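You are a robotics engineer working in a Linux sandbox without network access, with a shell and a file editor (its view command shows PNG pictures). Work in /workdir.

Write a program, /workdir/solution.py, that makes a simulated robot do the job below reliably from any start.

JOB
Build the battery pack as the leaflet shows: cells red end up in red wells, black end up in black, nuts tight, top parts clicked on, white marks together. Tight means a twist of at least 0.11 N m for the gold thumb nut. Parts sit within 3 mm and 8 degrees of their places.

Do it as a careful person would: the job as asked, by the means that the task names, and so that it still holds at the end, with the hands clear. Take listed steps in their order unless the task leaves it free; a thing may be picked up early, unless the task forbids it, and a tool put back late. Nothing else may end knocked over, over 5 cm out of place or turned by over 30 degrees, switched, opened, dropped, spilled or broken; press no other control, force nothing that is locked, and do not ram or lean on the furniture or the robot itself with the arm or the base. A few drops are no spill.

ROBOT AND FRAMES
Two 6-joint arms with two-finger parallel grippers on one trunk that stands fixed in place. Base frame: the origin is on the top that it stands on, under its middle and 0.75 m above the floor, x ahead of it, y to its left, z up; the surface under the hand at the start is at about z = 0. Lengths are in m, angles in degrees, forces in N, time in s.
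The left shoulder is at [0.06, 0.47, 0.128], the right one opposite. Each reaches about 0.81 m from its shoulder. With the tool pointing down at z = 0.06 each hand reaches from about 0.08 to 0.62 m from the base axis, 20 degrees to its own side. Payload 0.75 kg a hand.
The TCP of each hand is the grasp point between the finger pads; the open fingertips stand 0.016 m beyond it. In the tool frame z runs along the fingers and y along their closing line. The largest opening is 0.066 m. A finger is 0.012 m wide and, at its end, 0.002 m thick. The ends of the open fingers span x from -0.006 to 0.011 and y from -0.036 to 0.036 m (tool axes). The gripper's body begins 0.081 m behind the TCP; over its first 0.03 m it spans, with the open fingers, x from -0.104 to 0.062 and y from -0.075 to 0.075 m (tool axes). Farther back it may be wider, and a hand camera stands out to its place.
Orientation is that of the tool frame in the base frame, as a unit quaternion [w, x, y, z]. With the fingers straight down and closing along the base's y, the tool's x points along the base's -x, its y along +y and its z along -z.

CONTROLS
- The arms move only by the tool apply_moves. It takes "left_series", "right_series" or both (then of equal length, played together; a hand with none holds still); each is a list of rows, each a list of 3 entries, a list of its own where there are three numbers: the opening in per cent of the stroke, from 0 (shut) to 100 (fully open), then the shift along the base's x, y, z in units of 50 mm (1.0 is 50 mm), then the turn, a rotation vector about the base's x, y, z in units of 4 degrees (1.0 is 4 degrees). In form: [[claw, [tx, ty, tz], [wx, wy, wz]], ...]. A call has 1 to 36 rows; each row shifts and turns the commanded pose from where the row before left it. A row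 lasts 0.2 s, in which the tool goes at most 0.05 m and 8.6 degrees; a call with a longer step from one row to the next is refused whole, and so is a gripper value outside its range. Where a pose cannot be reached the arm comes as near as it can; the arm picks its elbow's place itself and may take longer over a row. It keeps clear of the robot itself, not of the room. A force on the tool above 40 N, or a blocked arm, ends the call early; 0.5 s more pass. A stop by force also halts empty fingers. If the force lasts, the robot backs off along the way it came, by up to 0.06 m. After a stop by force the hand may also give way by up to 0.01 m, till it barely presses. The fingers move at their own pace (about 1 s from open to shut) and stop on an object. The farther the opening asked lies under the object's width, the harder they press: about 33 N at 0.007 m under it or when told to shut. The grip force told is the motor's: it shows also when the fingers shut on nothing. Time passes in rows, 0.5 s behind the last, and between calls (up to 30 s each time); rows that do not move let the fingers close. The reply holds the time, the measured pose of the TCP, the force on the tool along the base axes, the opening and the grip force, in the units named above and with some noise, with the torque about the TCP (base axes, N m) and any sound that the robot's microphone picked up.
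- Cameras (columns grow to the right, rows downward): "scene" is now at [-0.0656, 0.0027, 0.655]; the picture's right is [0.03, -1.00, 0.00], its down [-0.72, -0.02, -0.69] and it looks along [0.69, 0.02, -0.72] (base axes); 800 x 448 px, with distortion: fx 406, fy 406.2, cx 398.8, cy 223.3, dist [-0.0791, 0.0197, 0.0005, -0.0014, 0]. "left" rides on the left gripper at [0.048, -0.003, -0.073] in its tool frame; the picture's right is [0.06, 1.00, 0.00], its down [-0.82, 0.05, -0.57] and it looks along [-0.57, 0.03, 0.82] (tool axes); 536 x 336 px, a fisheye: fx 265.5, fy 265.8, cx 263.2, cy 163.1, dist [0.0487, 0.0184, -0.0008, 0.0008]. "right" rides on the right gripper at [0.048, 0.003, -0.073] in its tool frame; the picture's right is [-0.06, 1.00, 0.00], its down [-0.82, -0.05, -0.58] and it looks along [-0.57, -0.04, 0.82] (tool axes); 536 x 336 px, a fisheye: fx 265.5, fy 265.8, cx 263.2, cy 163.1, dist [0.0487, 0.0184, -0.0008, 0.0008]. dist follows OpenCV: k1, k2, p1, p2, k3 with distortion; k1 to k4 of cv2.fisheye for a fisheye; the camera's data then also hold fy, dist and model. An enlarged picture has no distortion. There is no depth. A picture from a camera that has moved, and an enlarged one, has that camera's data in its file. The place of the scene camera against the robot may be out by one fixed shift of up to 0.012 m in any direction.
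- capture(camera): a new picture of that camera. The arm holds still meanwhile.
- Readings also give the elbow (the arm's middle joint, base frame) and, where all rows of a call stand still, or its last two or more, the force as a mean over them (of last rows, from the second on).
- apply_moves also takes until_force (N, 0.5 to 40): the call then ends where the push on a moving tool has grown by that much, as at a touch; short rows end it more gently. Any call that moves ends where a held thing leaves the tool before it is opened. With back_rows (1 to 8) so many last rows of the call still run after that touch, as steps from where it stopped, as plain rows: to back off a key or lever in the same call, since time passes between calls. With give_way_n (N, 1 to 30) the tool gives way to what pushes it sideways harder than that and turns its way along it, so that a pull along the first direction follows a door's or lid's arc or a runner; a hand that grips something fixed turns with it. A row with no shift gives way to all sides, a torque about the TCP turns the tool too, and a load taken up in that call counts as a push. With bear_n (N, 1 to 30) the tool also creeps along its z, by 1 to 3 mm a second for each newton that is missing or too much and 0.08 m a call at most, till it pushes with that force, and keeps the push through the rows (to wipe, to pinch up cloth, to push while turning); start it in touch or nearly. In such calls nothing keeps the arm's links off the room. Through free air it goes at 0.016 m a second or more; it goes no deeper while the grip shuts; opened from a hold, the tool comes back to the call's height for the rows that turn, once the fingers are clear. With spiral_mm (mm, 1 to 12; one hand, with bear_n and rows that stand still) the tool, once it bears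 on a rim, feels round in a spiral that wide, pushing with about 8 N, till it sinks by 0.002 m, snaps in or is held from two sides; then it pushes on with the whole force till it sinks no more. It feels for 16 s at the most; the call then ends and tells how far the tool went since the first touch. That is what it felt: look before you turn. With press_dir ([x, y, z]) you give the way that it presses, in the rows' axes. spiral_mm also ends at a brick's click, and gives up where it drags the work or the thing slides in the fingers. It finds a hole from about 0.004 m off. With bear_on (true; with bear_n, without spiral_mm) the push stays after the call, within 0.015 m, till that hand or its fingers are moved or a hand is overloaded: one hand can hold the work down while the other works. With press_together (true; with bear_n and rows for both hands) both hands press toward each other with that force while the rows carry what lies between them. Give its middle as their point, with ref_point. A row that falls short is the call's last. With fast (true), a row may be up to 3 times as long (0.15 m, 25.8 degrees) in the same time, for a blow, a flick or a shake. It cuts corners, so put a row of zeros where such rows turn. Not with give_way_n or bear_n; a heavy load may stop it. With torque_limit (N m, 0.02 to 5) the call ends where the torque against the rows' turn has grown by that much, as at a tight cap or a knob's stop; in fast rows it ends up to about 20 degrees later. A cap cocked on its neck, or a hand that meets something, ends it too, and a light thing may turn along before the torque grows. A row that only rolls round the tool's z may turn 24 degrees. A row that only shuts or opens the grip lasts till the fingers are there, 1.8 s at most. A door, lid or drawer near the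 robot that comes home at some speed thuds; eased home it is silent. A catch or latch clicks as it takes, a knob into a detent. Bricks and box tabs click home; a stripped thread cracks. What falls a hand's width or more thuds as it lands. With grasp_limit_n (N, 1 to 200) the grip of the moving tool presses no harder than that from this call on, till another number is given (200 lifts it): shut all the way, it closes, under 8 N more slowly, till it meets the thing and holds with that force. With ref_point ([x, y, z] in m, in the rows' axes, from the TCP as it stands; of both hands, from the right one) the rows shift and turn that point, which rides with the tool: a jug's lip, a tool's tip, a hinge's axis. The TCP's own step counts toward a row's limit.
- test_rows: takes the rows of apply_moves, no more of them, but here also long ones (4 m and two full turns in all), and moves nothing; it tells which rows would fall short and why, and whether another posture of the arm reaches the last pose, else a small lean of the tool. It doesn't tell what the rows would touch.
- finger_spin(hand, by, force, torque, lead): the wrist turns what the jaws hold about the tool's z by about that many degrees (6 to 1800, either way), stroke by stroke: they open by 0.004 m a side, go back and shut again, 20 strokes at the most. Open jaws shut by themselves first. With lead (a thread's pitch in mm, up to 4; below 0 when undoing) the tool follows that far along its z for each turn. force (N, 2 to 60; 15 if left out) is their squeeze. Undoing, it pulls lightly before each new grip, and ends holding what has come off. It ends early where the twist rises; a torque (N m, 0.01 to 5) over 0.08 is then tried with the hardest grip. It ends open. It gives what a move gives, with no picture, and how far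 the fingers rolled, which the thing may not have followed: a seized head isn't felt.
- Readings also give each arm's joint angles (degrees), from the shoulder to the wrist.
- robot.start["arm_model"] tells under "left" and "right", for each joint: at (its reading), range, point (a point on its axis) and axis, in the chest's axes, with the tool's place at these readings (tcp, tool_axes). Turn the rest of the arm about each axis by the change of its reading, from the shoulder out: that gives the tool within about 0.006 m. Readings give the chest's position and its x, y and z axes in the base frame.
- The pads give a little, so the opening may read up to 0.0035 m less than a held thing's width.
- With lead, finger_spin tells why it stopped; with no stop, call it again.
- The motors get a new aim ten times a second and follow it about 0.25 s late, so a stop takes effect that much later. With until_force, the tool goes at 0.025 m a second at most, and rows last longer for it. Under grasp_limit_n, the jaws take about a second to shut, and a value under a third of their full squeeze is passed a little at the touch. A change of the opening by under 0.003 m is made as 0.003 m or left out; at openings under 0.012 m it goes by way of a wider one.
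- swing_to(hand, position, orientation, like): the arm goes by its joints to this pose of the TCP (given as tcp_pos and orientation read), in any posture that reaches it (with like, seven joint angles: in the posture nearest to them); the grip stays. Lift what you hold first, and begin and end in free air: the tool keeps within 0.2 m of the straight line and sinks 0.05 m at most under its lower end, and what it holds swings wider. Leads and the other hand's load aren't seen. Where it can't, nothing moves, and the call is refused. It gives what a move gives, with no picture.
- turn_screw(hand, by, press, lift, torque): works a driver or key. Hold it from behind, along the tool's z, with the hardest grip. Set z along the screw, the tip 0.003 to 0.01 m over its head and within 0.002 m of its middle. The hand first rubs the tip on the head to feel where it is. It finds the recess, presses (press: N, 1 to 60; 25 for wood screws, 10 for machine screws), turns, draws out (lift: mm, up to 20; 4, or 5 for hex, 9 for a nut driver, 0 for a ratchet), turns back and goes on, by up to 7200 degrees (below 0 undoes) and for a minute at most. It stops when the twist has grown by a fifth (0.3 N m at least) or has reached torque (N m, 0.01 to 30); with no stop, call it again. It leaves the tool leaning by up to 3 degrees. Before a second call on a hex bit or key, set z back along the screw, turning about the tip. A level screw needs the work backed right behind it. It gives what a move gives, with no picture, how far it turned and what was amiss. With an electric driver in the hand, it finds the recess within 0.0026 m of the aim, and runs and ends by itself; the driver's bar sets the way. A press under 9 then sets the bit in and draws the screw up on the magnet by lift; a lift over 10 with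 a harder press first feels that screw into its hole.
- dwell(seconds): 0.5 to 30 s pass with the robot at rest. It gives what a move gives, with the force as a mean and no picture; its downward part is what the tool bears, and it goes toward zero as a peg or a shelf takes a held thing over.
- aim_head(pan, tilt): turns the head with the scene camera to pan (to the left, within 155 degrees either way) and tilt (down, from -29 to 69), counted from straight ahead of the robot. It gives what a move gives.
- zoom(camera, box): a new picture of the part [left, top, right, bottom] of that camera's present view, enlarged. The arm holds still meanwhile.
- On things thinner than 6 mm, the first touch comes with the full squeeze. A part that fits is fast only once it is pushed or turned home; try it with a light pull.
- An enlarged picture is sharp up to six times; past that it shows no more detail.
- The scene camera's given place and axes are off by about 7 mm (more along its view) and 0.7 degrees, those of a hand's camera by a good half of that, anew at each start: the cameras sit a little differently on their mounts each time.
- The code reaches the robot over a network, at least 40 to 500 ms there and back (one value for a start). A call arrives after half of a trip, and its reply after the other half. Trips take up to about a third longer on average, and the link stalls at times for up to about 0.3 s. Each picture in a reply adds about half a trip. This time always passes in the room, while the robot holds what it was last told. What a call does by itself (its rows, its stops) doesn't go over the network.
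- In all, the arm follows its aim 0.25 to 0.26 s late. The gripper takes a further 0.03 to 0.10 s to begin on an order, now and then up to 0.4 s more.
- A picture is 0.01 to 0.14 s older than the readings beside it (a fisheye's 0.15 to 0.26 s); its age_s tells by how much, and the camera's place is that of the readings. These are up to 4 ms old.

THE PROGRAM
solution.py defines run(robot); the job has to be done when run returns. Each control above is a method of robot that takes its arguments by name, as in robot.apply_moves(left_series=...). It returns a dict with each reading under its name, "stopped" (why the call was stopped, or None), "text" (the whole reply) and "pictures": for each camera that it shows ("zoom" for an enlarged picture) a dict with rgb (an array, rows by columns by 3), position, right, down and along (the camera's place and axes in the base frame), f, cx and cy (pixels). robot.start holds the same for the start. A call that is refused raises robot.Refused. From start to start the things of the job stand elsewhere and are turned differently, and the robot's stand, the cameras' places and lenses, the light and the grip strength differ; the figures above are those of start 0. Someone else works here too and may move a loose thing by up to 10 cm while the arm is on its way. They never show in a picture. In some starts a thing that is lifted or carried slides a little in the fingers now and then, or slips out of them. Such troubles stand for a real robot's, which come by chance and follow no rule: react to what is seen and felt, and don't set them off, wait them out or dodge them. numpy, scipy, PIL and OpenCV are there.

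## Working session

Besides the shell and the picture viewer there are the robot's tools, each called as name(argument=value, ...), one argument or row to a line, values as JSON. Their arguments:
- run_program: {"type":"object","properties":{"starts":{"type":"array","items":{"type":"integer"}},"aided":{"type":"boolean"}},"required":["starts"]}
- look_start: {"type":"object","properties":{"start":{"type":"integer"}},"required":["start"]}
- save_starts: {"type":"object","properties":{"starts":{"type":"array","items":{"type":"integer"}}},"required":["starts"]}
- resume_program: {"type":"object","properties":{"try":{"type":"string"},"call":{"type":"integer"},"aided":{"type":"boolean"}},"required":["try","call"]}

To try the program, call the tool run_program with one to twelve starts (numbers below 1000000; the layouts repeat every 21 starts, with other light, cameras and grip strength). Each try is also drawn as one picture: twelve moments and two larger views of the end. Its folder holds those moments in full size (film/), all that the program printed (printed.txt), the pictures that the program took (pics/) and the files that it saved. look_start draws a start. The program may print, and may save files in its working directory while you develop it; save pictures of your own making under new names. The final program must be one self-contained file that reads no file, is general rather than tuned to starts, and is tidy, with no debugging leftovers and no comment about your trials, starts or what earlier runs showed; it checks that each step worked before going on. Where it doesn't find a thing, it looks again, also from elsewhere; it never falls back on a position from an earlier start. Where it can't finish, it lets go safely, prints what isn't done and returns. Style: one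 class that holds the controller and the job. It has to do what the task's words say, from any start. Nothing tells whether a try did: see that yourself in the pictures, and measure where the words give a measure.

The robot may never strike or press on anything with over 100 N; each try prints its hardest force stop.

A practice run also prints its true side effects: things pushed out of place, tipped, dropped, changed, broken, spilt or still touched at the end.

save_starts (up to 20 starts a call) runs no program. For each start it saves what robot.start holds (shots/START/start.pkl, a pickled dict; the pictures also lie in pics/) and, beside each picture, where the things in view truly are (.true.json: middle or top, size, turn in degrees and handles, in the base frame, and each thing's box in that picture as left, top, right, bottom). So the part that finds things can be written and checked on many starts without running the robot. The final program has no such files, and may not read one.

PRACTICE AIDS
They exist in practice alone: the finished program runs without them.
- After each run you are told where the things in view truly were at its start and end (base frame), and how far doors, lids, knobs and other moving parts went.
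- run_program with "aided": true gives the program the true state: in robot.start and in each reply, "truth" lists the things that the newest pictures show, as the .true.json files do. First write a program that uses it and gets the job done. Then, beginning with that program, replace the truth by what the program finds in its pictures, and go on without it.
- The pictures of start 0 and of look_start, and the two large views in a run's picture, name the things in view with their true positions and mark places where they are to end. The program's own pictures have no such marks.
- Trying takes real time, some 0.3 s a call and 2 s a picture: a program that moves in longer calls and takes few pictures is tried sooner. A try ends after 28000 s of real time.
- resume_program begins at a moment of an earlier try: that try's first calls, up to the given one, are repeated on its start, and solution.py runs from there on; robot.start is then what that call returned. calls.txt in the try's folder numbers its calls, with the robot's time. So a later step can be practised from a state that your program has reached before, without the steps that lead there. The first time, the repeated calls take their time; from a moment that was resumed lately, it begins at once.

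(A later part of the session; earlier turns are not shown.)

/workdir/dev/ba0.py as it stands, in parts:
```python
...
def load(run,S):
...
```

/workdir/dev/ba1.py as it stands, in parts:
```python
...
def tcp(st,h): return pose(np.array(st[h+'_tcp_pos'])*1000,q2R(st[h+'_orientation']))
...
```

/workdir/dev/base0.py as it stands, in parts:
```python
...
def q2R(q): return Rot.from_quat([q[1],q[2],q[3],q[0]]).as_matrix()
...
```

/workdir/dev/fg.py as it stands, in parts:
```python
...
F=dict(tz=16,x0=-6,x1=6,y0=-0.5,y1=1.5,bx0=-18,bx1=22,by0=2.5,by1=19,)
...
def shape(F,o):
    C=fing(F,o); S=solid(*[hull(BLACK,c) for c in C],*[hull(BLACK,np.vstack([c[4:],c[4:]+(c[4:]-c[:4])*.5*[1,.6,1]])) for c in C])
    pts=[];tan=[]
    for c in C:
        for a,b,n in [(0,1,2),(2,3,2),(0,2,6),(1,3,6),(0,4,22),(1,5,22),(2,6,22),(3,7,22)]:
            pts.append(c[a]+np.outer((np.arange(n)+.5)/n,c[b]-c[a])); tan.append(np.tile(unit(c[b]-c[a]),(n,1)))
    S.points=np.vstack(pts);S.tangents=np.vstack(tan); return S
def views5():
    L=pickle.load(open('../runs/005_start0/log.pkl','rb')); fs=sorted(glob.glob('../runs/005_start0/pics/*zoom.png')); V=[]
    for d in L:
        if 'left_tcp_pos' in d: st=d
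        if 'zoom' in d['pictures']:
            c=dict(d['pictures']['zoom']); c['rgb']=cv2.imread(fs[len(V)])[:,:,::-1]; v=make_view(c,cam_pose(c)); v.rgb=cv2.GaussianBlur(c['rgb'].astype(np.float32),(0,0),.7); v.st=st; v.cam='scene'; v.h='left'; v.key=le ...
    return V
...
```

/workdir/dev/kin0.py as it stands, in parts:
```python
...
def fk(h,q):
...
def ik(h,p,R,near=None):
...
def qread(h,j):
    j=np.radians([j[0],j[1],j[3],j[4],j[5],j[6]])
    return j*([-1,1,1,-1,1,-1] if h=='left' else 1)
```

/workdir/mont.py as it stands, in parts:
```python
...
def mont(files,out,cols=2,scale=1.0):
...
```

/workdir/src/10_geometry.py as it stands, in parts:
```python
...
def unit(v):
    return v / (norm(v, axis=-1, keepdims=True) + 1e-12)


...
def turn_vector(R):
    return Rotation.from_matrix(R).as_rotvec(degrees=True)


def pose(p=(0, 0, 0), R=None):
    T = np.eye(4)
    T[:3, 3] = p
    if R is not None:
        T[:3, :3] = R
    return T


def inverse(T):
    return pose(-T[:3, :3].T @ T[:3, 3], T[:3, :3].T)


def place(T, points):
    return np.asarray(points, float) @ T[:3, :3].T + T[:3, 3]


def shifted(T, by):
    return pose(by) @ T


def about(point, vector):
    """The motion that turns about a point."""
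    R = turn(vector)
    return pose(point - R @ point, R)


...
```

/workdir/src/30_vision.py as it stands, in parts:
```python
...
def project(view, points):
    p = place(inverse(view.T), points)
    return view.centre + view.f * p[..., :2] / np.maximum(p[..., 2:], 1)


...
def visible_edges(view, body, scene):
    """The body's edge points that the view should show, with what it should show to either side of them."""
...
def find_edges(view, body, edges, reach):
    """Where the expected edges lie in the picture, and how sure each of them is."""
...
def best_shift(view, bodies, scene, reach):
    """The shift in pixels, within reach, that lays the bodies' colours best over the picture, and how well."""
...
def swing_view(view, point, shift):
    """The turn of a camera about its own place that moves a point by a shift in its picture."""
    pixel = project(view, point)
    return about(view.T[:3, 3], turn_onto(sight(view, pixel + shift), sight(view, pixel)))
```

View /workdir/v/a.png

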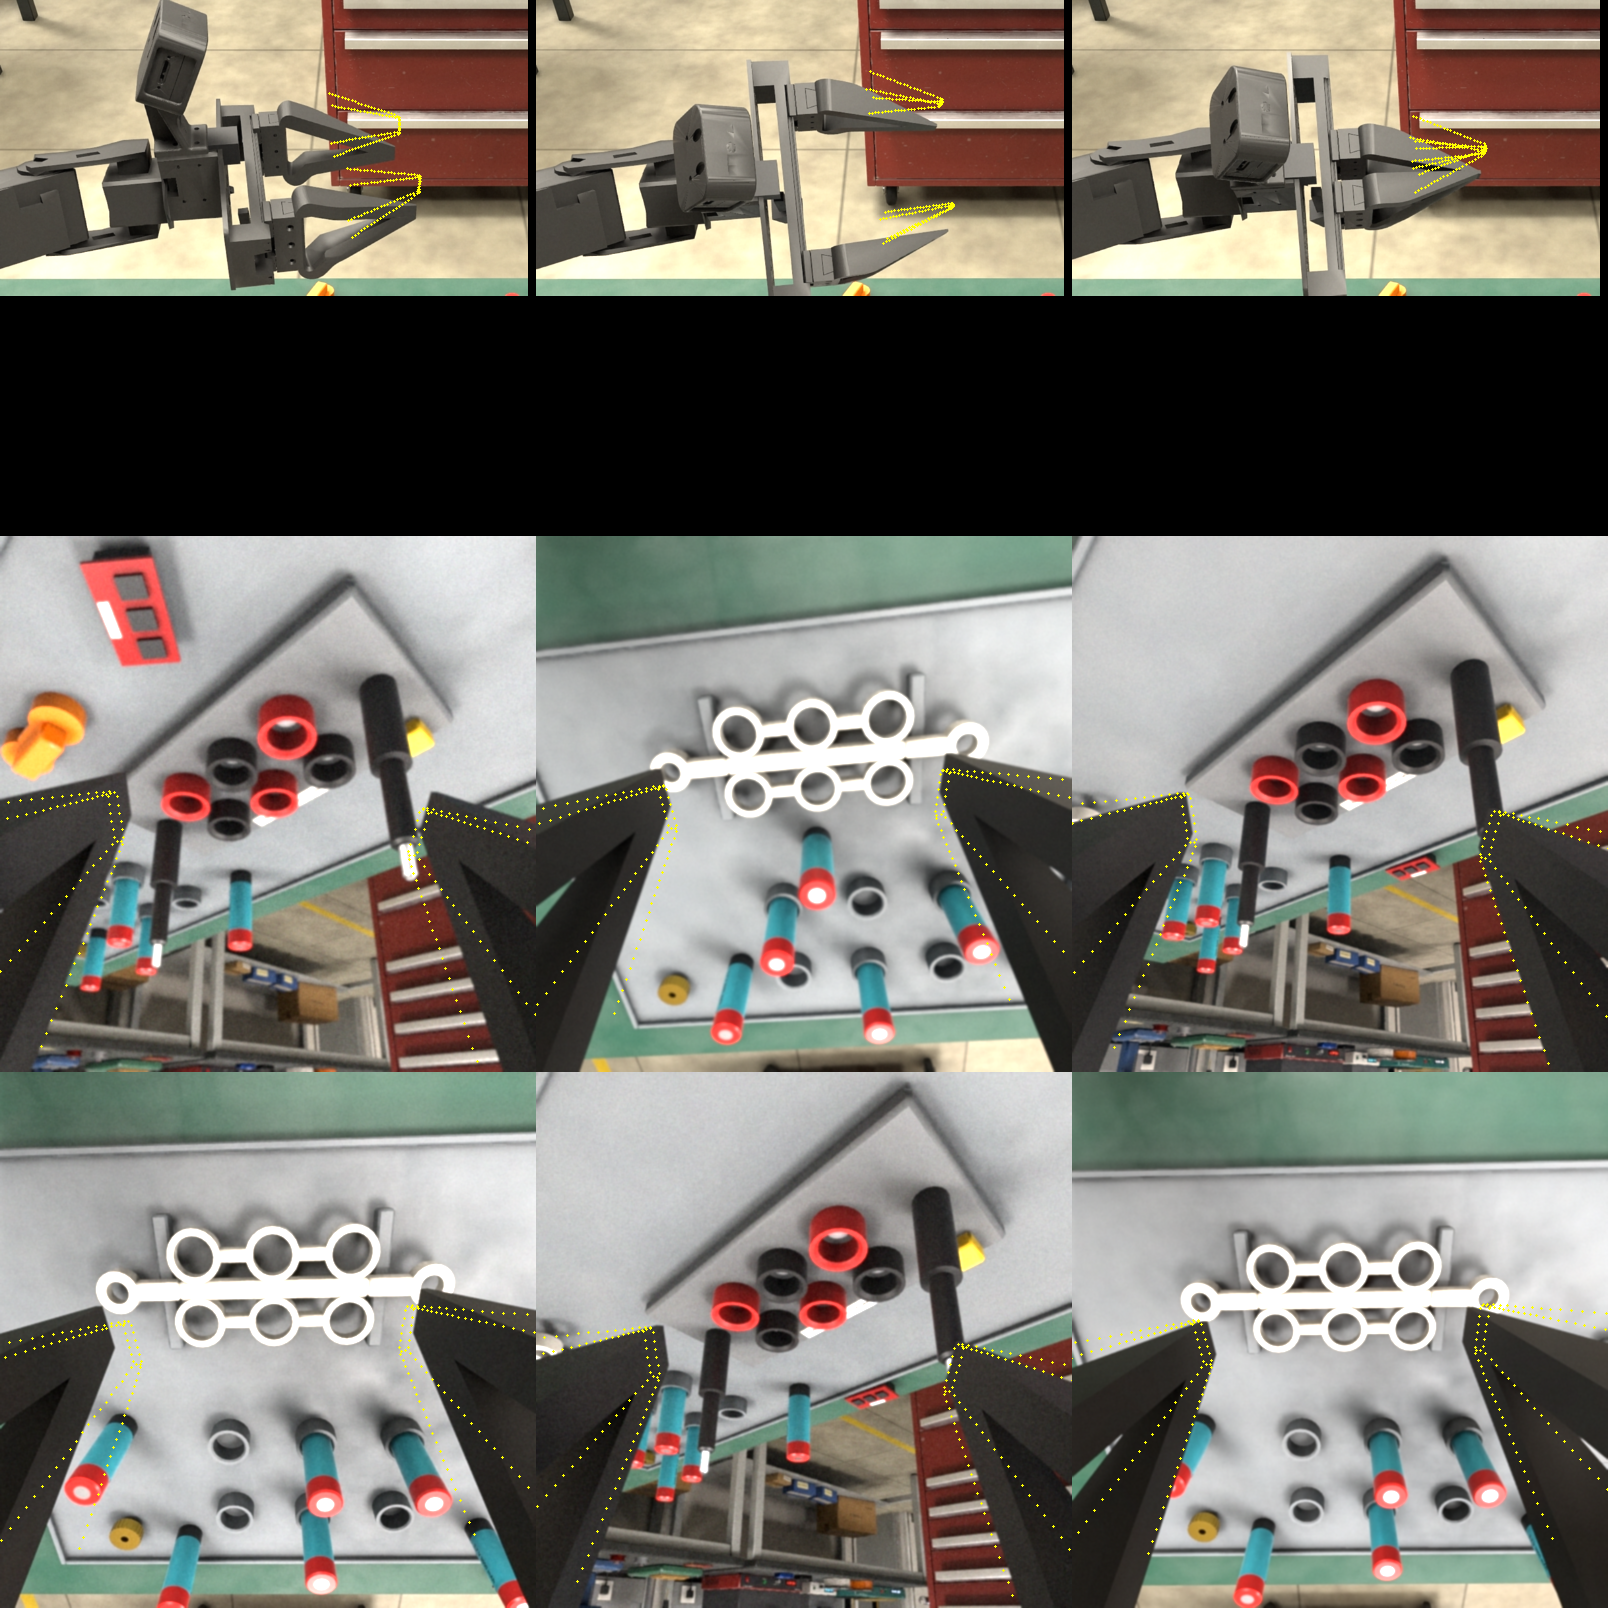

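```bash
cd /workdir/dev; cat > fg2.py <<'EOF'
from fg import *
V=views5(); D=pickle.load(open('/tmp/ba2.pkl','rb'))
G=[]
for v in V:
    o=v.st['left_opening']*1000; b=Record(T=tcp(v.st,'left'),shape=shape(F,o),o=o)
    v.T=inverse(b.T)@v.T; b.T=np.eye(4)
    v.T=swing_view(v,np.zeros(3),np.array([-8,40.]))@v.T
    s,q=best_shift(v,[b],[b],20); v.T=swing_view(v,np.zeros(3),s)@v.T
    G.append(Record(views=[v],b=b,step=np.zeros(6),prior=[5,5,5,2,2,2],piv=np.zeros(3)))
NOM={}
for i,(W,B) in enumerate(D):
    for h in ('left','right'):
        w=[v for v in W if v.cam==h and v.f<470]
        sg=1 if h=='left' else -1
        al=unit(np.array([-.5735,.0343*sg,.8185])); r=np.array([.0595*sg,.9982,0]); r=unit(r-al*(r@al))
        N=pose([48,-3*sg,-73],np.c_[r,np.cross(al,r),al])
        b=Record(T=np.eye(4),shape=shape(F,66),o=66)
        for v in w: v.T=N.copy()
        v=w[-1] if h=='left' else w[0]
        s,q=best_shift(v,[b],[b],50); dz=v.T[:3,:3]@np.r_[-s*100/v.f,0]
        for v in w: v.T=shifted(v.T,dz)
        G.append(Record(views=w,b=b,step=np.r_[dz,0,0,0],prior=[2.5,2.5,2.5,.25,.25,.25],piv=N[:3,3],tag=(i,h),N=N))
keys=list(F);F0=dict(F)
for reach in (14,14,10,8,6,4,3,3):
    N=len(keys); prior=[.05 if k=='tz' else 4 for k in keys]; cur=[F[k]-F0[k] for k in keys]; rows=[];good=[]
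    for g in G:
        b=g.b; b.shape=shape(F,b.o); dS=[(shape({**F,k:F[k]+1e-4},b.o).points-b.shape.points)/1e-4 for k in keys]
        g.i=N;N+=6;prior+=g.prior;cur+=list(g.step); gg=[]
        for v in g.views:
            e=visible_edges(v,b,[b]); k=(e.colours[0]!=e.colours[1]); e=Record(index=e.index[k],local=e.local[k],across=e.across[k],colours=e.colours[:,k],rise=e.rise[k])
            px,sure=find_edges(v,b,e,reach); pts=e.local; err=((px-project(v,pts))*e.across).sum(1)
            seen=place(inverse(v.T),pts); pull=np.c_[e.across,-(e.across*seen[:,:2]).sum(1)/seen[:,2]]; pull=(pull*v.f/seen[:,2:])@v.T[:3,:3].T
            J=np.c_[np.array([(d[e.index]*pull).sum(1) for d in dS]).T,-pull,-np.radians(np.cross(pts-g.piv,pull))]
            rows.append((np.r_[np.arange(len(keys)),g.i+np.arange(6)],J,err,sure/len(g.views))); gg.append(np.mean((sure>.15)&(abs(err)<1.2)))
        good.append(np.mean(gg))
    x=np.zeros(N); prior=np.array(prior); cur=np.array(cur)
    for tol in (.6*reach,.4*reach,.25*reach,.25*reach):
        H=np.diag(prior**-2.); gr=-cur/prior**2
        for c,J,err,sure in rows:
            r=err-J@x[c]; w=sure/(1+(r/tol)**2)**2*3/max(1,tol)
            H[np.ix_(c,c)]+=J.T@(w[:,None]*J); gr[c]+=J.T@(w*err)
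        x=np.linalg.solve(H,gr)
    sd=np.sqrt(np.diag(np.linalg.inv(H)))
    for i,k in enumerate(keys): F[k]+=x[i]
    for g in G:
        s=x[g.i:g.i+6]; M=shifted(about(g.piv,s[3:]),s[:3]); g.step=g.step+s
        for v in g.views: v.T=M@v.T
print(np.array(good)); print({k:(round(float(F[k]),2),round(float(sd[i]),2)) for i,k in enumerate(keys)})
for g in G[11:]: print(g.tag,g.step,sd[g.i:g.i+6])
pickle.dump({g.tag:(g.views[0].T,g.N) for g in G[11:]},open('/tmp/mounts.pkl','wb'))
def dr(g,s,box):
    v=g.views[0]; b=g.b; b.shape=shape(F,b.o); im=cv2.resize(np.clip(v.rgb[:,:,::-1]*1.5,0,255).astype(np.uint8),None,fx=s,fy=s)
    for p in project(v,b.shape.points): cv2.circle(im,tuple(((p+.5)*s).astype(int)),1,(0,255,255),-1)
    return im[int(box[1]*s):int(box[3]*s),int(box[0]*s):int(box[2]*s)]
mont([dr(g,2,(400,140,660,410)) for g in G[:2]+G[5:8]+G[9:10]]+[dr(g,1,(0,100,536,536)) for g in G[11:14]],'../v/a.png',3)
EOF
python3 fg2.py
```

```text
[0.9688 0.875  0.9663 1.     1.     0.7708 0.9556 0.8913 0.4898 1.     0.875  0.9618 0.9576 0.9471 0.57   0.956  0.9535 0.9478 0.2242]
{'tz': (16.0, 0.05), 'x0': (-1.93, 0.75), 'x1': (8.03, 0.75), 'y0': (-0.07, 0.12), 'y1': (1.57, 0.13), 'bx0': (-19.22, 0.79), 'bx1': (16.88, 0.74), 'by0': (4.8, 0.17), 'by1': (22.35, 0.18)}
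(0, 'left') [-1.5864 -2.5063 -2.8171 -0.2259  0.1163 -0.349 ] [0.774  0.2107 0.3709 0.0987 0.1407 0.0716]
(0, 'right') [-2.8365  0.1621 -1.9591  0.1422  0.0123 -0.1404] [0.7731 0.2023 0.3677 0.0943 0.1416 0.0706]
(1, 'left') [ 2.404   0.398  -1.4953 -0.2576  0.0447  0.1159] [0.778  0.2176 0.3684 0.099  0.1437 0.079 ]
(1, 'right') [-5.7714  0.0569  4.2253  0.2525  0.1232 -0.4718] [0.7897 0.3139 0.4465 0.1464 0.1788 0.0908]
(2, 'left') [ 3.2896 -1.9618 -4.6308 -0.4069 -0.0917 -0.1085] [0.7783 0.226  0.3793 0.1034 0.1429 0.0805]
(2, 'right') [ 4.1051  1.3057 -8.3592  0.2085  0.0927 -0.0276] [0.7782 0.2186 0.3884 0.0998 0.14   0.078 ]
(3, 'left') [-0.1393  0.3295  2.8352 -0.38   -0.0439 -0.176 ] [0.776  0.214  0.3529 0.097  0.1431 0.0766]
(3, 'right') [-4.6743  0.1888 -4.0405  0.0592 -0.0534 -0.1099] [0.8    0.4171 0.6258 0.2103 0.2066 0.1051]
(1620, 1608, 3)
```

View /workdir/v/a.png

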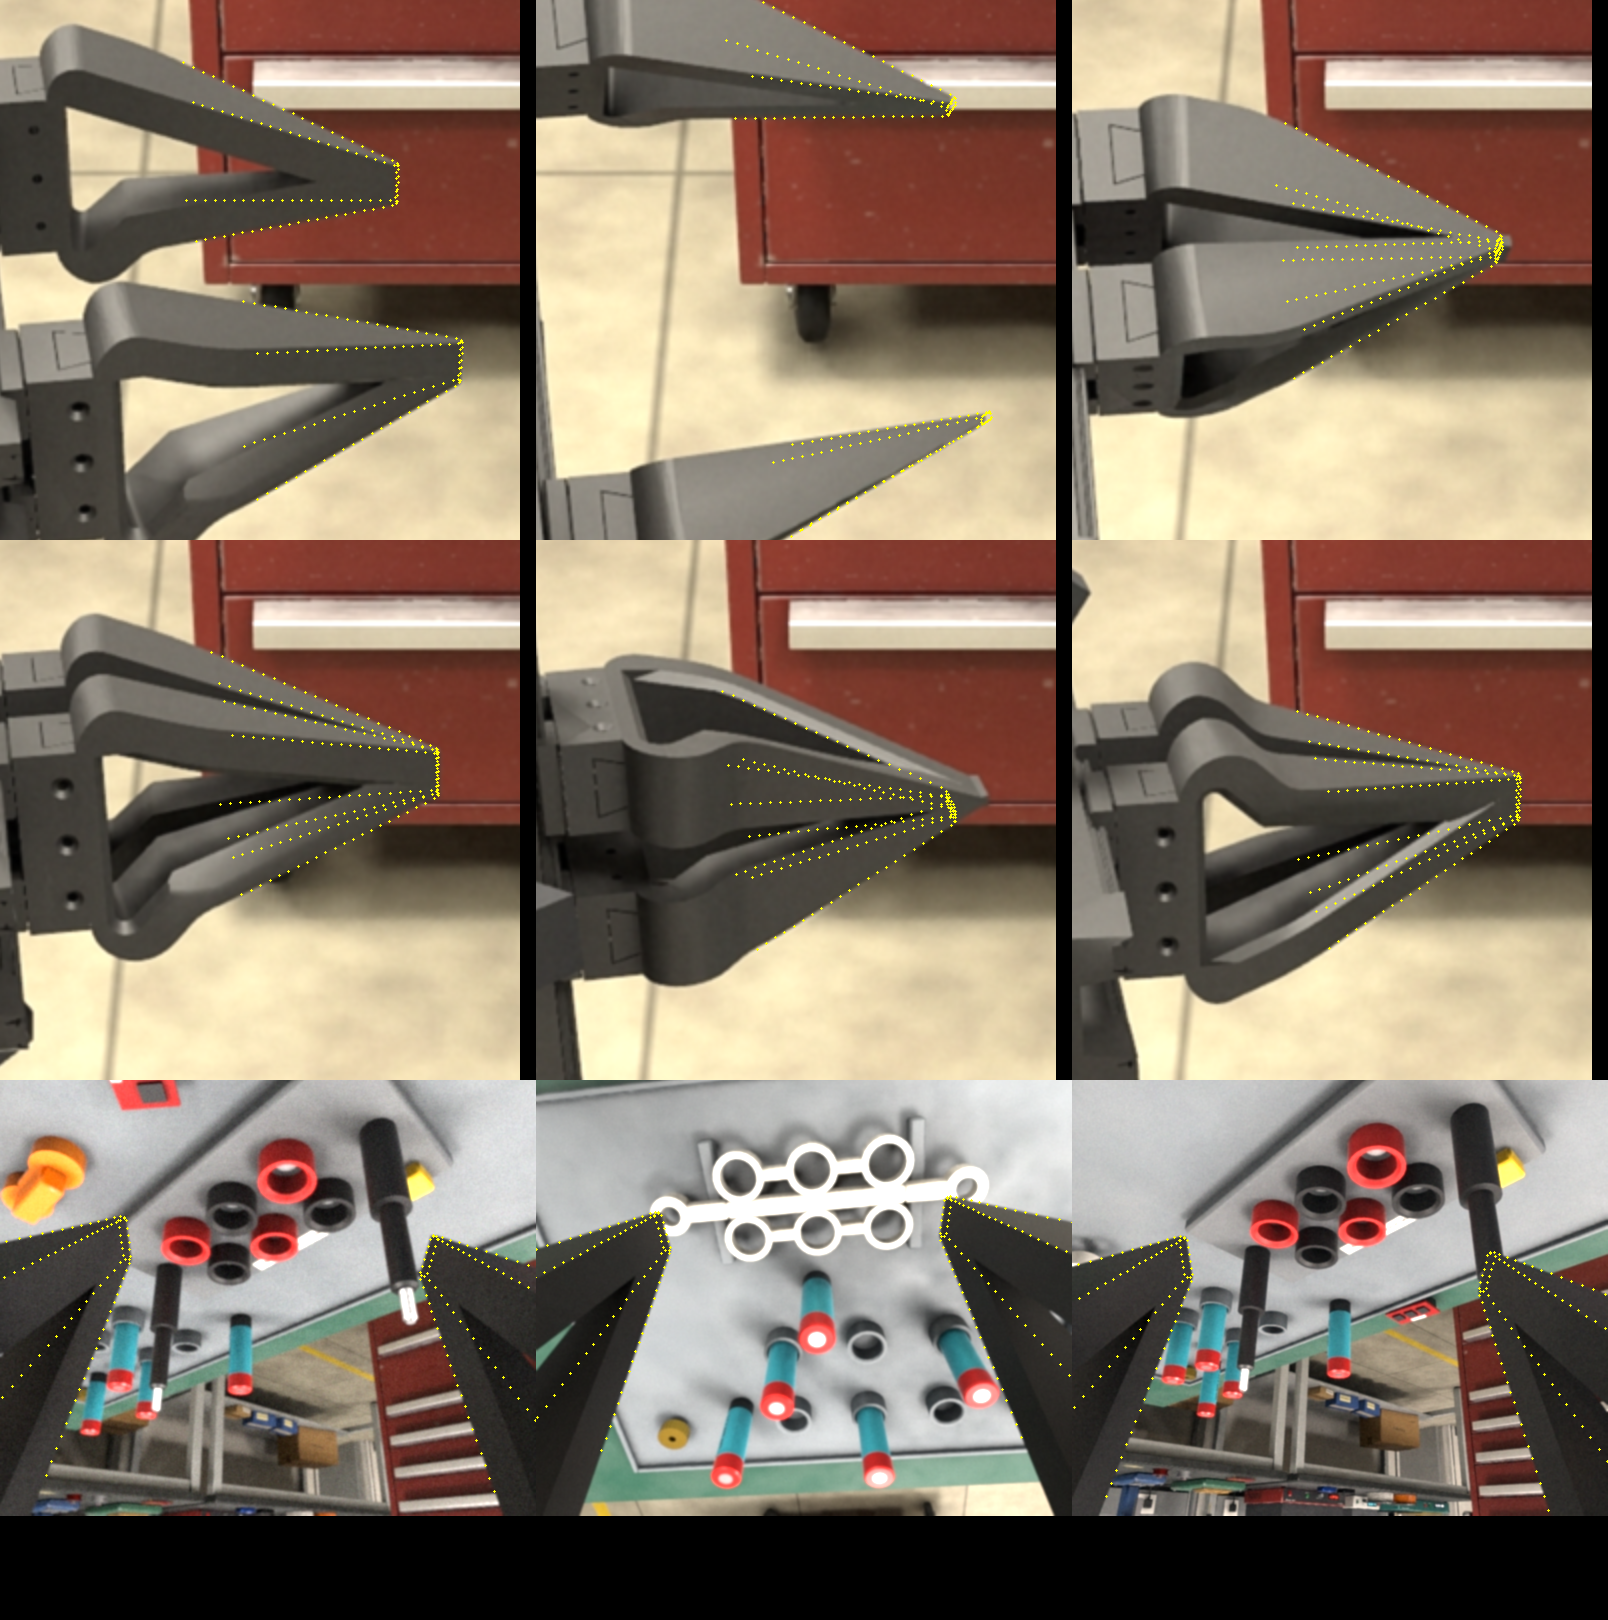

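```bash
cd /workdir/dev; cat > ae.py <<'EOF'
from fg import *
import kin0
D=pickle.load(open('/tmp/ba2.pkl','rb')); M=pickle.load(open('/tmp/mounts.pkl','rb'))
np.set_printoptions(precision=2,suppress=True,linewidth=200)
for i,(W,B) in enumerate(D):
  for h in ('left','right'):
    if h=='right' and i in(1,3): continue
    Mt,N=M[i,h]; rows=[]
    for v in W:
        if v.cam!=h: continue
        Tt=v.T@inverse(Mt); Tr=v.T0@inverse(N)
        qr=kin0.ik(h,Tr[:3,3]/1000,Tr[:3,:3]); p,R,J=kin0.fk(h,qr); J=J.copy(); J[:3]*=np.radians(1000)
        e=np.r_[Tt[:3,3]-Tr[:3,3],turn_vector(Tt[:3,:3]@Tr[:3,:3].T)]
        big=v.f<700
        if big: print(i,h,v.tag[:6].ljust(6),np.degrees(qr).round(0),e,'dq',np.linalg.solve(J,e))
EOF
python3 ae.py
```

```text
0 left holder [-51.   4. 106.   5.  39.  -9.] [ 2.49  2.9  -5.29  3.34 -0.65 -1.35] dq [-0.27  1.13 -1.08  2.48  2.14  0.43]
0 left holder [-49.  39.  36.  -0. 105.  -5.] [ 1.73  4.3  -2.29  3.3  -0.49 -0.02] dq [-0.51  2.1  -3.36  2.6   3.45  0.16]
0 left holder [-30.  19.  87. -30.  63.  71.] [-1.51  2.36 -6.19  2.86  0.58 -2.27] dq [-0.45  1.34 -1.81  2.69  2.67 -0.21]
0 left holder [-65.  19.  82.  23.  66. -62.] [ 5.07  3.4  -1.32  3.14 -1.68 -0.35] dq [-0.34  1.16 -1.19  2.64  2.22  0.36]
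0 left post   [-43.   7. 102.  -2.  41.   4.] [ 1.06  2.25 -5.76  3.26 -0.09 -1.51] dq [-0.37  1.16 -1.19  2.49  2.18  0.27]
0 left cover  [-27.  -1. 108.  -1.  73.  63.] [ 1.6   5.04 -0.09  3.21  0.74 -1.32] dq [-0.61  1.19 -1.42  2.65  2.35 -0.12]
0 left cover  [-31.   4. 101.  -5.  82. -30.] [ 1.59  5.18  0.39  3.01  0.48 -1.45] dq [-0.54  1.05 -1.38  2.5   2.3   0.05]
0 left cover  [-38.   2. 105.   1.  73. -99.] [ 2.8   4.02 -0.39  3.44 -0.03 -1.24] dq [-0.74  1.28 -1.49  2.83  2.32 -0.29]
0 right spacer [38.  9. 91.  6. 87. 37.] [ 0.02  0.61 -1.69 -1.66 -2.13 -2.37] dq [ 1.22 -0.51  0.77 -2.16 -1.35  3.87]
0 right spacer [ 32.  -8. 115.   6.  65. -30.] [ 0.07 -0.47 -1.39 -1.   -1.15 -2.02] dq [ 1.06 -0.39  0.63 -2.04 -1.06  3.6 ]
0 right spacer [ 21.   1. 106.  16.  72. -84.] [-0.82 -1.46 -3.12 -2.11 -0.49 -2.03] dq [ 1.03 -0.34  0.63 -2.26 -1.01  3.58]
0 right cells  [33. 13. 92.  0. 54.  3.] [-1.12  2.76 -0.2  -0.27 -1.16 -1.83] dq [ 1.1  -0.34  0.72 -2.25 -1.22  3.77]
0 right holder [ 54.   5. 105.  -3.  34.   6.] [-3.73  4.8   0.68  0.89 -0.53 -1.06] dq [ 1.2  -0.1   0.42 -2.31 -1.26  3.85]
0 right holder [ 30.  20.  89.  43.  58. -80.] [-3.78  1.29 -5.57 -1.69  0.77 -1.41] dq [ 0.95 -0.15  0.61 -1.9  -0.98  3.09]
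1 left holder [-51.   4. 106.   4.  40.  -8.] [-0.8  -0.26  0.12  0.46 -1.05 -1.5 ] dq [-0.24 -0.21  0.39  0.57 -0.52  1.19]
1 left holder [-50.  39.  35.  -1. 106.  -5.] [-0.19 -0.02  0.22  0.12 -0.69 -1.14] dq [-0.25 -0.55  0.95  0.64 -0.74  1.06]
1 left holder [-30.  19.  86. -30.  64.  70.] [-0.3   0.82 -1.29  0.4  -0.92 -1.31] dq [-0.11 -0.06  0.19  0.5  -0.16  1.33]
1 left holder [-65.  19.  82.  22.  66. -61.] [-0.27 -1.01  0.75  0.42 -0.93 -1.49] dq [-0.33 -0.18  0.37  0.85 -0.54  0.88]
1 left post   [-43.   7. 101.  -3.  42.   4.] [-0.85 -0.07 -0.25  0.57 -1.04 -1.44] dq [-0.24 -0.23  0.47  0.55 -0.57  1.21]
1 left cover  [-27.  -1. 109.  -1.  73.  63.] [ 0.44  1.3   0.42  0.36 -0.33 -1.47] dq [-0.06 -0.13  0.07  0.51 -0.05  1.25]
1 left cover  [-31.   4. 102.  -5.  82. -29.] [-0.32  0.43  0.16  0.1  -0.74 -1.42] dq [-0.32 -0.4   0.4   0.61 -0.49  0.98]
1 left cover  [-39.   2. 105.   1.  73. -99.] [ 0.03 -0.01  0.7   0.22 -0.89 -1.48] dq [-0.4  -0.39  0.36  0.76 -0.53  0.85]
2 left holder [-51.   4. 106.   5.  40.  -9.] [-0.94 -0.51  0.01  0.47 -0.96 -1.31] dq [-0.29 -0.16  0.33  0.65 -0.45  0.88]
2 left holder [-50.  38.  37.  -0. 105.  -5.] [-0.18 -0.33 -0.04  0.13 -0.64 -1.  ] dq [-0.26 -0.4   0.72  0.59 -0.63  0.89]
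2 left holder [-30.  19.  86. -30.  63.  70.] [-0.2   0.86 -1.33  0.31 -0.83 -1.16] dq [-0.06 -0.06  0.23  0.37 -0.2   1.27]
2 left holder [-65.  19.  82.  23.  65. -62.] [-0.73 -1.25  0.67  0.46 -0.83 -1.32] dq [-0.38 -0.1   0.23  0.8  -0.35  0.73]
2 left post   [-43.   7. 101.  -2.  42.   4.] [-0.78 -0.37 -0.24  0.54 -0.96 -1.28] dq [-0.26 -0.17  0.38  0.58 -0.51  0.99]
2 left cover  [-27.  -2. 109.  -1.  73.  63.] [ 0.44  1.2   0.35  0.32 -0.24 -1.33] dq [-0.02 -0.08  0.01  0.42  0.02  1.18]
2 left cover  [-31.   4. 101.  -5.  82. -30.] [-0.41  0.25  0.08  0.2  -0.6  -1.29] dq [-0.35 -0.29  0.3   0.6  -0.35  0.82]
2 left cover  [-38.   2. 105.   1.  73. -99.] [-0.03 -0.51  0.36  0.32 -0.68 -1.35] dq [-0.44 -0.19  0.17  0.7  -0.33  0.7 ]
2 right spacer [37.  9. 91.  6. 87. 37.] [-2.08  1.27 -0.48 -0.53 -1.6   2.42] dq [ 1.15 -0.62  0.76 -1.52 -0.97 -1.12]
2 right spacer [ 32.  -8. 115.   6.  65. -30.] [-1.75 -1.05 -0.13 -1.06 -1.54  2.64] dq [ 0.86 -0.68  0.71 -1.56 -0.63 -1.42]
2 right spacer [ 21.   2. 106.  16.  72. -84.] [-0.79 -2.42 -1.21 -1.19 -1.37  2.54] dq [ 0.51 -0.39  0.44 -1.59 -0.46 -1.73]
2 right cells  [33. 13. 92. -0. 54.  3.] [-3.35  1.84  0.26 -1.38 -1.7   2.57] dq [ 0.98 -0.7   1.11 -1.72 -1.07 -1.22]
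2 right holder [ 54.   6. 105.  -2.  34.   5.] [-5.27  2.24  0.2  -0.91 -2.27  2.61] dq [ 1.1  -0.49  0.88 -1.95 -1.02 -0.97]
2 right holder [ 30.  20.  89.  43.  57. -80.] [-3.37 -0.56 -4.46 -1.16 -2.12  2.07] dq [ 0.58 -0.33  0.85 -1.34 -0.82 -2.05]
3 left holder [-51.   5. 105.   4.  40.  -8.] [ 2.58  2.71 -5.93  3.17 -0.7  -1.39] dq [-0.24  1.14 -0.91  2.37  1.79  0.53]
3 left holder [-50.  39.  36.  -0. 105.  -5.] [ 1.59  3.81 -2.57  3.17 -0.54  0.02] dq [-0.54  1.99 -3.09  2.55  3.16  0.08]
3 left holder [-30.  19.  86. -30.  63.  70.] [-1.72  1.68 -6.34  2.73  0.5  -2.25] dq [-0.52  1.32 -1.71  2.57  2.44 -0.15]
3 left holder [-65.  19.  82.  23.  66. -62.] [ 5.06  3.24 -1.78  3.04 -1.74 -0.34] dq [-0.36  1.14 -1.04  2.71  1.99  0.24]
3 left post   [-43.   7. 102.  -3.  42.   4.] [ 0.82  1.72 -6.01  3.21 -0.17 -1.49] dq [-0.47  1.16 -1.11  2.57  2.    0.13]
3 left cover  [-27.  -1. 109.  -1.  73.  63.] [ 1.79  4.84 -0.17  3.1   0.8  -1.31] dq [-0.55  1.25 -1.46  2.52  2.35 -0.06]
3 left cover  [-31.   4. 102.  -5.  82. -30.] [ 1.38  4.67  0.07  2.96  0.45 -1.45] dq [-0.62  1.05 -1.31  2.47  2.17 -0.04]
3 left cover  [-38.   2. 105.   1.  73. -98.] [ 2.65  3.85 -0.51  3.32 -0.   -1.24] dq [-0.72  1.25 -1.44  2.73  2.23 -0.27]
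```

```bash
cd /workdir/dev; cat e2.py; cat > a4.py <<'EOF'
import pickle,numpy as np,kin0
from base0 import q2R
np.set_printoptions(precision=2,suppress=True,linewidth=200,floatmode='fixed')
L=pickle.load(open('../runs/006_start0/log.pkl','rb'))
q0=None
for d in L:
    if 'left_tcp_pos' not in d: continue
    qc=kin0.ik('left',*d['cmd']['left']); qr=kin0.ik('left',np.array(d['left_tcp_pos']),q2R(d['left_orientation'])); qj=kin0.qread('left',d['left_joint angles'])
    if qc is None: continue
    if q0 is None and d['tag']: q0=qc
    if q0 is not None: print('%.1f'%d['t'],d['tag'][:8].ljust(8),np.degrees(qc-q0),np.degrees(qr-q0))
EOF
python3 a4.py | awk 'NR<=100' | cut -c1-110
```

```text
def run(robot):
    x=X(robot)
    x.go('right',[0.3,-0.6,0.25],DOWN)
    h='left'
    x.go(h,[0.46,0.05,0.2],ori(-45,35),tag='arr')
    q0=ik(h,*x.cmd[h])
    for j in range(6):
        for a in [0.2*i for i in range(1,11)]+[2-0.2*i for i in range(1,21)]+[-2+0.2*i for i in range(1,11)]:
            q=q0.copy();q[j]+=np.radians(a)*(1 if j<3 else 1.5)
            p,R,_=fk(h,q); x.go(h,p,R,tag=f'j{j}')
    for k in range(3):
      for ax in range(3):
        for s in (1,-1,-1,1):
            d=np.zeros(3);d[ax]=s*0.02
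            x.go(h,x.cmd[h][0]+d,tag='big')
    x.save()
5.5 arr      [0.00 0.00 0.00 0.00 0.00 0.00] [ 0.29 -0.13  0.89 -0.50  0.41  0.46]
6.3 j0       [ 0.20  0.00  0.00  0.00  0.00 -0.00] [ 0.34  0.11  0.51 -0.90  0.04  0.71]
7.0 j0       [ 0.40  0.00  0.00 -0.00  0.00  0.00] [ 0.46  0.12  0.46 -0.72  0.12  0.39]
7.8 j0       [ 0.60  0.00  0.00 -0.00  0.00  0.00] [ 0.64  0.15  0.45 -0.84  0.09  0.61]
8.6 j0       [ 0.80  0.00  0.00 -0.00  0.00  0.00] [ 0.90  0.15  0.38 -0.81  0.22  0.59]
9.3 j0       [ 1.00  0.00  0.00 -0.00  0.00  0.00] [ 1.04  0.15  0.40 -0.69  0.12  0.58]
10.1 j0       [ 1.20  0.00  0.00 -0.00  0.00  0.00] [ 1.43  0.16  0.39 -0.97  0.12  1.08]
10.8 j0       [ 1.40  0.00  0.00 -0.00  0.00  0.00] [ 1.40  0.18  0.34 -0.68  0.19  0.55]
11.6 j0       [ 1.60  0.00  0.00 -0.00  0.00  0.00] [ 1.77  0.22  0.28 -0.71  0.17  0.77]
12.3 j0       [1.80 0.00 0.00 0.00 0.00 0.00] [ 1.91  0.22  0.24 -0.71  0.22  0.65]
13.1 j0       [2.00 0.00 0.00 0.00 0.00 0.00] [ 2.10  0.13  0.42 -0.71 -0.00  0.62]
13.8 j0       [1.80 0.00 0.00 0.00 0.00 0.00] [ 2.06  0.18  0.32 -0.50  0.11  0.34]
14.6 j0       [ 1.60  0.00  0.00 -0.00  0.00  0.00] [ 1.88  0.23  0.29 -0.46  0.09  0.41]
15.3 j0       [ 1.40  0.00  0.00 -0.00  0.00  0.00] [ 1.67  0.22  0.36 -0.67 -0.06  0.55]
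16.1 j0       [ 1.20  0.00  0.00 -0.00  0.00  0.00] [ 1.52  0.24  0.34 -0.61 -0.08  0.53]
16.9 j0       [ 1.00  0.00  0.00 -0.00  0.00  0.00] [ 1.31  0.19  0.41 -0.50 -0.09  0.39]
17.6 j0       [ 0.80  0.00  0.00 -0.00  0.00  0.00] [ 1.16  0.21  0.44 -0.48 -0.31  0.28]
18.4 j0       [ 0.60  0.00  0.00 -0.00  0.00  0.00] [ 1.04  0.27  0.37 -0.94 -0.33  0.60]
19.1 j0       [ 0.40  0.00  0.00 -0.00  0.00  0.00] [ 0.85  0.22  0.39 -0.75 -0.24  0.56]
19.9 j0       [ 0.20  0.00  0.00  0.00  0.00 -0.00] [ 0.53  0.27  0.31 -0.53 -0.16  0.54]
20.6 j0       [0.00 0.00 0.00 0.00 0.00 0.00] [ 0.29  0.24  0.42 -0.76 -0.23  0.65]
21.4 j0       [-0.20  0.00  0.00 -0.00  0.00 -0.00] [ 0.21  0.21  0.45 -0.83 -0.28  0.60]
22.1 j0       [-0.40  0.00  0.00  0.00  0.00 -0.00] [ 0.12  0.27  0.41 -0.88 -0.21  0.69]
22.9 j0       [-0.60  0.00  0.00 -0.00  0.00  0.00] [-0.29  0.26  0.40 -0.79 -0.21  0.46]
23.6 j0       [-0.80  0.00  0.00  0.00  0.00  0.00] [-0.49  0.22  0.46 -0.57 -0.21  0.33]
24.4 j0       [-1.00  0.00  0.00 -0.00  0.00  0.00] [-0.61  0.29  0.40 -0.75 -0.13  0.51]
25.1 j0       [-1.20  0.00  0.00 -0.00  0.00  0.00] [-0.88  0.28  0.39 -0.78 -0.17  0.51]
25.9 j0       [-1.40  0.00  0.00  0.00  0.00 -0.00] [-1.15  0.27  0.41 -0.69 -0.18  0.48]
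26.6 j0       [-1.60  0.00  0.00  0.00  0.00 -0.00] [-1.35  0.29  0.45 -0.59 -0.25  0.39]
27.4 j0       [-1.80  0.00  0.00 -0.00  0.00 -0.00] [-1.38  0.28  0.47 -0.65 -0.24  0.61]
28.2 j0       [-2.00  0.00  0.00  0.00  0.00 -0.00] [-1.85  0.25  0.52 -0.50 -0.32  0.24]
28.9 j0       [-1.80  0.00  0.00 -0.00  0.00 -0.00] [-1.89  0.28  0.47 -0.34 -0.24  0.13]
29.7 j0       [-1.60  0.00  0.00  0.00  0.00 -0.00] [-1.60  0.30  0.47 -0.55 -0.27  0.50]
30.4 j0       [-1.40  0.00  0.00  0.00  0.00 -0.00] [-1.37  0.26  0.53 -0.72 -0.29  0.80]
31.2 j0       [-1.20  0.00  0.00 -0.00  0.00  0.00] [-1.24  0.28  0.46 -0.58 -0.19  0.61]
31.9 j0       [-1.00  0.00  0.00 -0.00  0.00  0.00] [-1.04  0.29  0.53 -0.57 -0.36  0.54]
32.7 j0       [-0.80  0.00  0.00  0.00  0.00  0.00] [-0.91  0.22  0.63 -0.63 -0.42  0.58]
33.4 j0       [-0.60  0.00  0.00 -0.00  0.00  0.00] [-0.72  0.22  0.64 -0.54 -0.37  0.47]
34.2 j0       [-0.40  0.00  0.00  0.00  0.00 -0.00] [-0.51  0.27  0.55 -0.28 -0.33  0.30]
34.9 j0       [-0.20  0.00  0.00 -0.00  0.00 -0.00] [-0.23  0.28  0.52 -0.39 -0.32  0.36]
35.7 j0       [0.00 0.00 0.00 0.00 0.00 0.00] [-0.04  0.32  0.45 -0.46 -0.03  0.43]
36.5 j1       [0.00 0.20 0.00 0.00 0.00 0.00] [ 0.07  0.29  0.52 -0.54  0.05  0.41]
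37.2 j1       [ 0.00  0.40  0.00  0.00  0.00 -0.00] [ 0.10  0.50  0.45 -0.66  0.02  0.60]
38.0 j1       [ 0.00  0.60  0.00 -0.00  0.00 -0.00] [ 0.13  0.59  0.39 -0.71 -0.29  0.69]
38.7 j1       [0.00 0.80 0.00 0.00 0.00 0.00] [ 0.17  0.75  0.49 -0.64 -0.12  0.66]
39.5 j1       [ 0.00  1.00  0.00 -0.00  0.00 -0.00] [ 0.18  0.80  0.49 -0.64 -0.17  0.67]
40.2 j1       [ 0.00  1.20  0.00 -0.00  0.00  0.00] [ 0.20  1.10  0.33 -0.67 -0.02  0.76]
41.0 j1       [0.00 1.40 0.00 0.00 0.00 0.00] [ 0.19  1.26  0.31 -0.66 -0.16  0.75]
41.7 j1       [-0.00  1.60  0.00  0.00  0.00 -0.00] [ 0.20  1.43  0.42 -0.78 -0.23  0.80]
42.5 j1       [ 0.00  1.80  0.00 -0.00  0.00 -0.00] [ 0.21  1.61  0.44 -0.71 -0.29  0.79]
43.2 j1       [-0.00  2.00  0.00  0.00 -0.00 -0.00] [ 0.20  1.78  0.44 -0.67 -0.20  0.71]
44.0 j1       [ 0.00  1.80  0.00 -0.00  0.00 -0.00] [ 0.22  1.76  0.52 -0.74 -0.15  0.76]
44.8 j1       [-0.00  1.60  0.00  0.00  0.00 -0.00] [ 0.19  1.85  0.35 -0.64  0.10  0.65]
45.5 j1       [0.00 1.40 0.00 0.00 0.00 0.00] [ 0.17  1.87  0.34 -0.79 -0.11  0.58]
46.3 j1       [ 0.00  1.20  0.00 -0.00  0.00  0.00] [ 0.21  1.87  0.34 -0.93  0.09  0.67]
47.0 j1       [ 0.00  1.00  0.00 -0.00  0.00 -0.00] [ 0.20  1.87  0.30 -0.91  0.05  0.77]
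47.8 j1       [0.00 0.80 0.00 0.00 0.00 0.00] [ 0.17  1.91  0.20 -0.76  0.15  0.67]
48.5 j1       [ 0.00  0.60  0.00 -0.00  0.00 -0.00] [ 0.18  1.86  0.26 -0.76  0.14  0.68]
49.3 j1       [ 0.00  0.40  0.00  0.00  0.00 -0.00] [ 0.19  1.84  0.13 -0.77  0.28  0.71]
50.0 j1       [0.00 0.20 0.00 0.00 0.00 0.00] [ 0.20  1.74  0.32 -0.71 -0.19  0.62]
50.8 j1       [0.00 0.00 0.00 0.00 0.00 0.00] [ 0.18  1.72  0.32 -0.70  0.12  0.66]
51.5 j1       [ 0.00 -0.20  0.00 -0.00  0.00  0.00] [ 0.20  1.41  0.19 -0.88  0.24  0.80]
52.3 j1       [ 0.00 -0.40  0.00  0.00  0.00  0.00] [ 0.19  1.39  0.12 -0.83  0.31  0.66]
53.1 j1       [ 0.00 -0.60  0.00  0.00  0.00  0.00] [ 0.16  1.12  0.21 -0.79  0.13  0.66]
53.9 j1       [ 0.00 -0.80  0.00 -0.00  0.00 -0.00] [ 0.23  0.80  0.27 -0.97 -0.31  0.89]
54.7 j1       [ 0.00 -1.00  0.00  0.00  0.00  0.00] [ 0.22  0.73  0.28 -0.93  0.02  0.83]
55.4 j1       [ 0.00 -1.20  0.00 -0.00  0.00  0.00] [ 0.20  0.45  0.31 -0.95 -0.00  0.86]
56.2 j1       [-0.00 -1.40  0.00  0.00  0.00 -0.00] [ 0.21  0.40  0.09 -0.90  0.16  0.85]
56.9 j1       [ 0.00 -1.60  0.00 -0.00  0.00  0.00] [ 0.20  0.16  0.17 -0.88  0.04  0.77]
57.7 j1       [ 0.00 -1.80  0.00  0.00  0.00  0.00] [ 0.23 -0.07  0.17 -0.92  0.02  0.81]
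58.4 j1       [ 0.00 -2.00  0.00  0.00  0.00  0.00] [ 0.18 -0.41  0.11 -0.69  0.08  0.61]
59.2 j1       [ 0.00 -1.80  0.00  0.00  0.00  0.00] [ 0.16 -0.48  0.20 -0.62 -0.05  0.57]
59.9 j1       [ 0.00 -1.60  0.00 -0.00  0.00  0.00] [ 0.14 -0.52  0.28 -0.63 -0.36  0.59]
60.7 j1       [ 0.00 -1.40  0.00  0.00  0.00 -0.00] [ 0.18 -0.53  0.29 -0.98 -0.35  0.77]
61.5 j1       [ 0.00 -1.20  0.00 -0.00  0.00  0.00] [ 0.20 -0.56  0.29 -0.96 -0.04  0.73]
62.2 j1       [ 0.00 -1.00  0.00  0.00  0.00  0.00] [ 0.20 -0.56  0.26 -0.96 -0.01  0.73]
63.0 j1       [ 0.00 -0.80  0.00 -0.00  0.00 -0.00] [ 0.21 -0.55  0.23 -0.96  0.00  0.74]
63.8 j1       [ 0.00 -0.60  0.00  0.00  0.00  0.00] [ 0.24 -0.53  0.25 -1.10 -0.46  0.88]
64.6 j1       [ 0.00 -0.40  0.00  0.00  0.00  0.00] [ 0.18 -0.47  0.17 -0.84 -0.24  0.71]
65.3 j1       [ 0.00 -0.20  0.00 -0.00  0.00  0.00] [ 0.18 -0.50  0.48 -0.85 -0.52  0.72]
66.1 j1       [0.00 0.00 0.00 0.00 0.00 0.00] [ 0.21 -0.05  0.49 -0.65 -0.23  0.69]
66.8 j2       [ 0.00  0.00  0.20 -0.00  0.00  0.00] [ 0.18 -0.06  0.58 -0.49 -0.27  0.59]
67.6 j2       [ 0.00  0.00  0.40 -0.00  0.00  0.00] [ 0.15  0.14  0.35 -0.46  0.01  0.55]
68.3 j2       [-0.00  0.00  0.60  0.00  0.00 -0.00] [ 0.15  0.12  0.48 -0.46 -0.10  0.55]
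69.1 j2       [0.00 0.00 0.80 0.00 0.00 0.00] [ 0.21  0.08  1.03 -0.64 -0.36  0.74]
69.8 j2       [ 0.00  0.00  1.00 -0.00  0.00  0.00] [ 0.16  0.06  1.21 -0.53 -0.38  0.65]
70.6 j2       [ 0.00 -0.00  1.20 -0.00 -0.00  0.00] [ 0.19  0.11  1.26 -0.59 -0.35  0.65]
71.4 j2       [ 0.00  0.00  1.40 -0.00  0.00  0.00] [ 0.24  0.12  1.49 -1.04 -0.35  0.84]
72.1 j2       [ 0.00 -0.00  1.60  0.00 -0.00  0.00] [ 0.25  0.14  1.78 -1.13 -0.30  0.99]
72.9 j2       [ 0.00 -0.00  1.80 -0.00  0.00  0.00] [ 0.25  0.09  2.05 -1.06 -0.38  0.96]
73.6 j2       [ 0.00 -0.00  2.00  0.00  0.00  0.00] [ 0.17  0.14  2.26 -0.84 -0.31  0.76]
74.4 j2       [ 0.00 -0.00  1.80 -0.00  0.00  0.00] [ 0.20  0.05  2.45 -0.96 -0.18  0.79]
75.2 j2       [ 0.00 -0.00  1.60  0.00 -0.00  0.00] [ 0.21  0.06  2.17 -0.97  0.08  0.80]
75.9 j2       [ 0.00  0.00  1.40 -0.00  0.00  0.00] [ 0.23  0.18  1.69 -0.99  0.45  0.83]
76.8 j2       [ 0.00 -0.00  1.20 -0.00 -0.00  0.00] [ 0.20  0.17  1.56 -0.87  0.36  0.80]
77.6 j2       [ 0.00  0.00  1.00 -0.00  0.00  0.00] [ 0.26  0.16  1.53 -1.14 -0.07  1.01]
78.4 j2       [0.00 0.00 0.80 0.00 0.00 0.00] [ 0.25  0.17  1.51 -1.13 -0.06  1.00]
79.1 j2       [-0.00  0.00  0.60  0.00  0.00 -0.00] [ 0.26  0.17  1.24 -1.15 -0.04  1.01]
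79.9 j2       [ 0.00  0.00  0.40 -0.00  0.00  0.00] [ 0.21  0.20  1.09 -0.95  0.12  0.78]
80.6 j2       [ 0.00  0.00  0.20 -0.00  0.00  0.00] [ 0.23  0.18  1.11 -0.89 -0.40  0.86]
```

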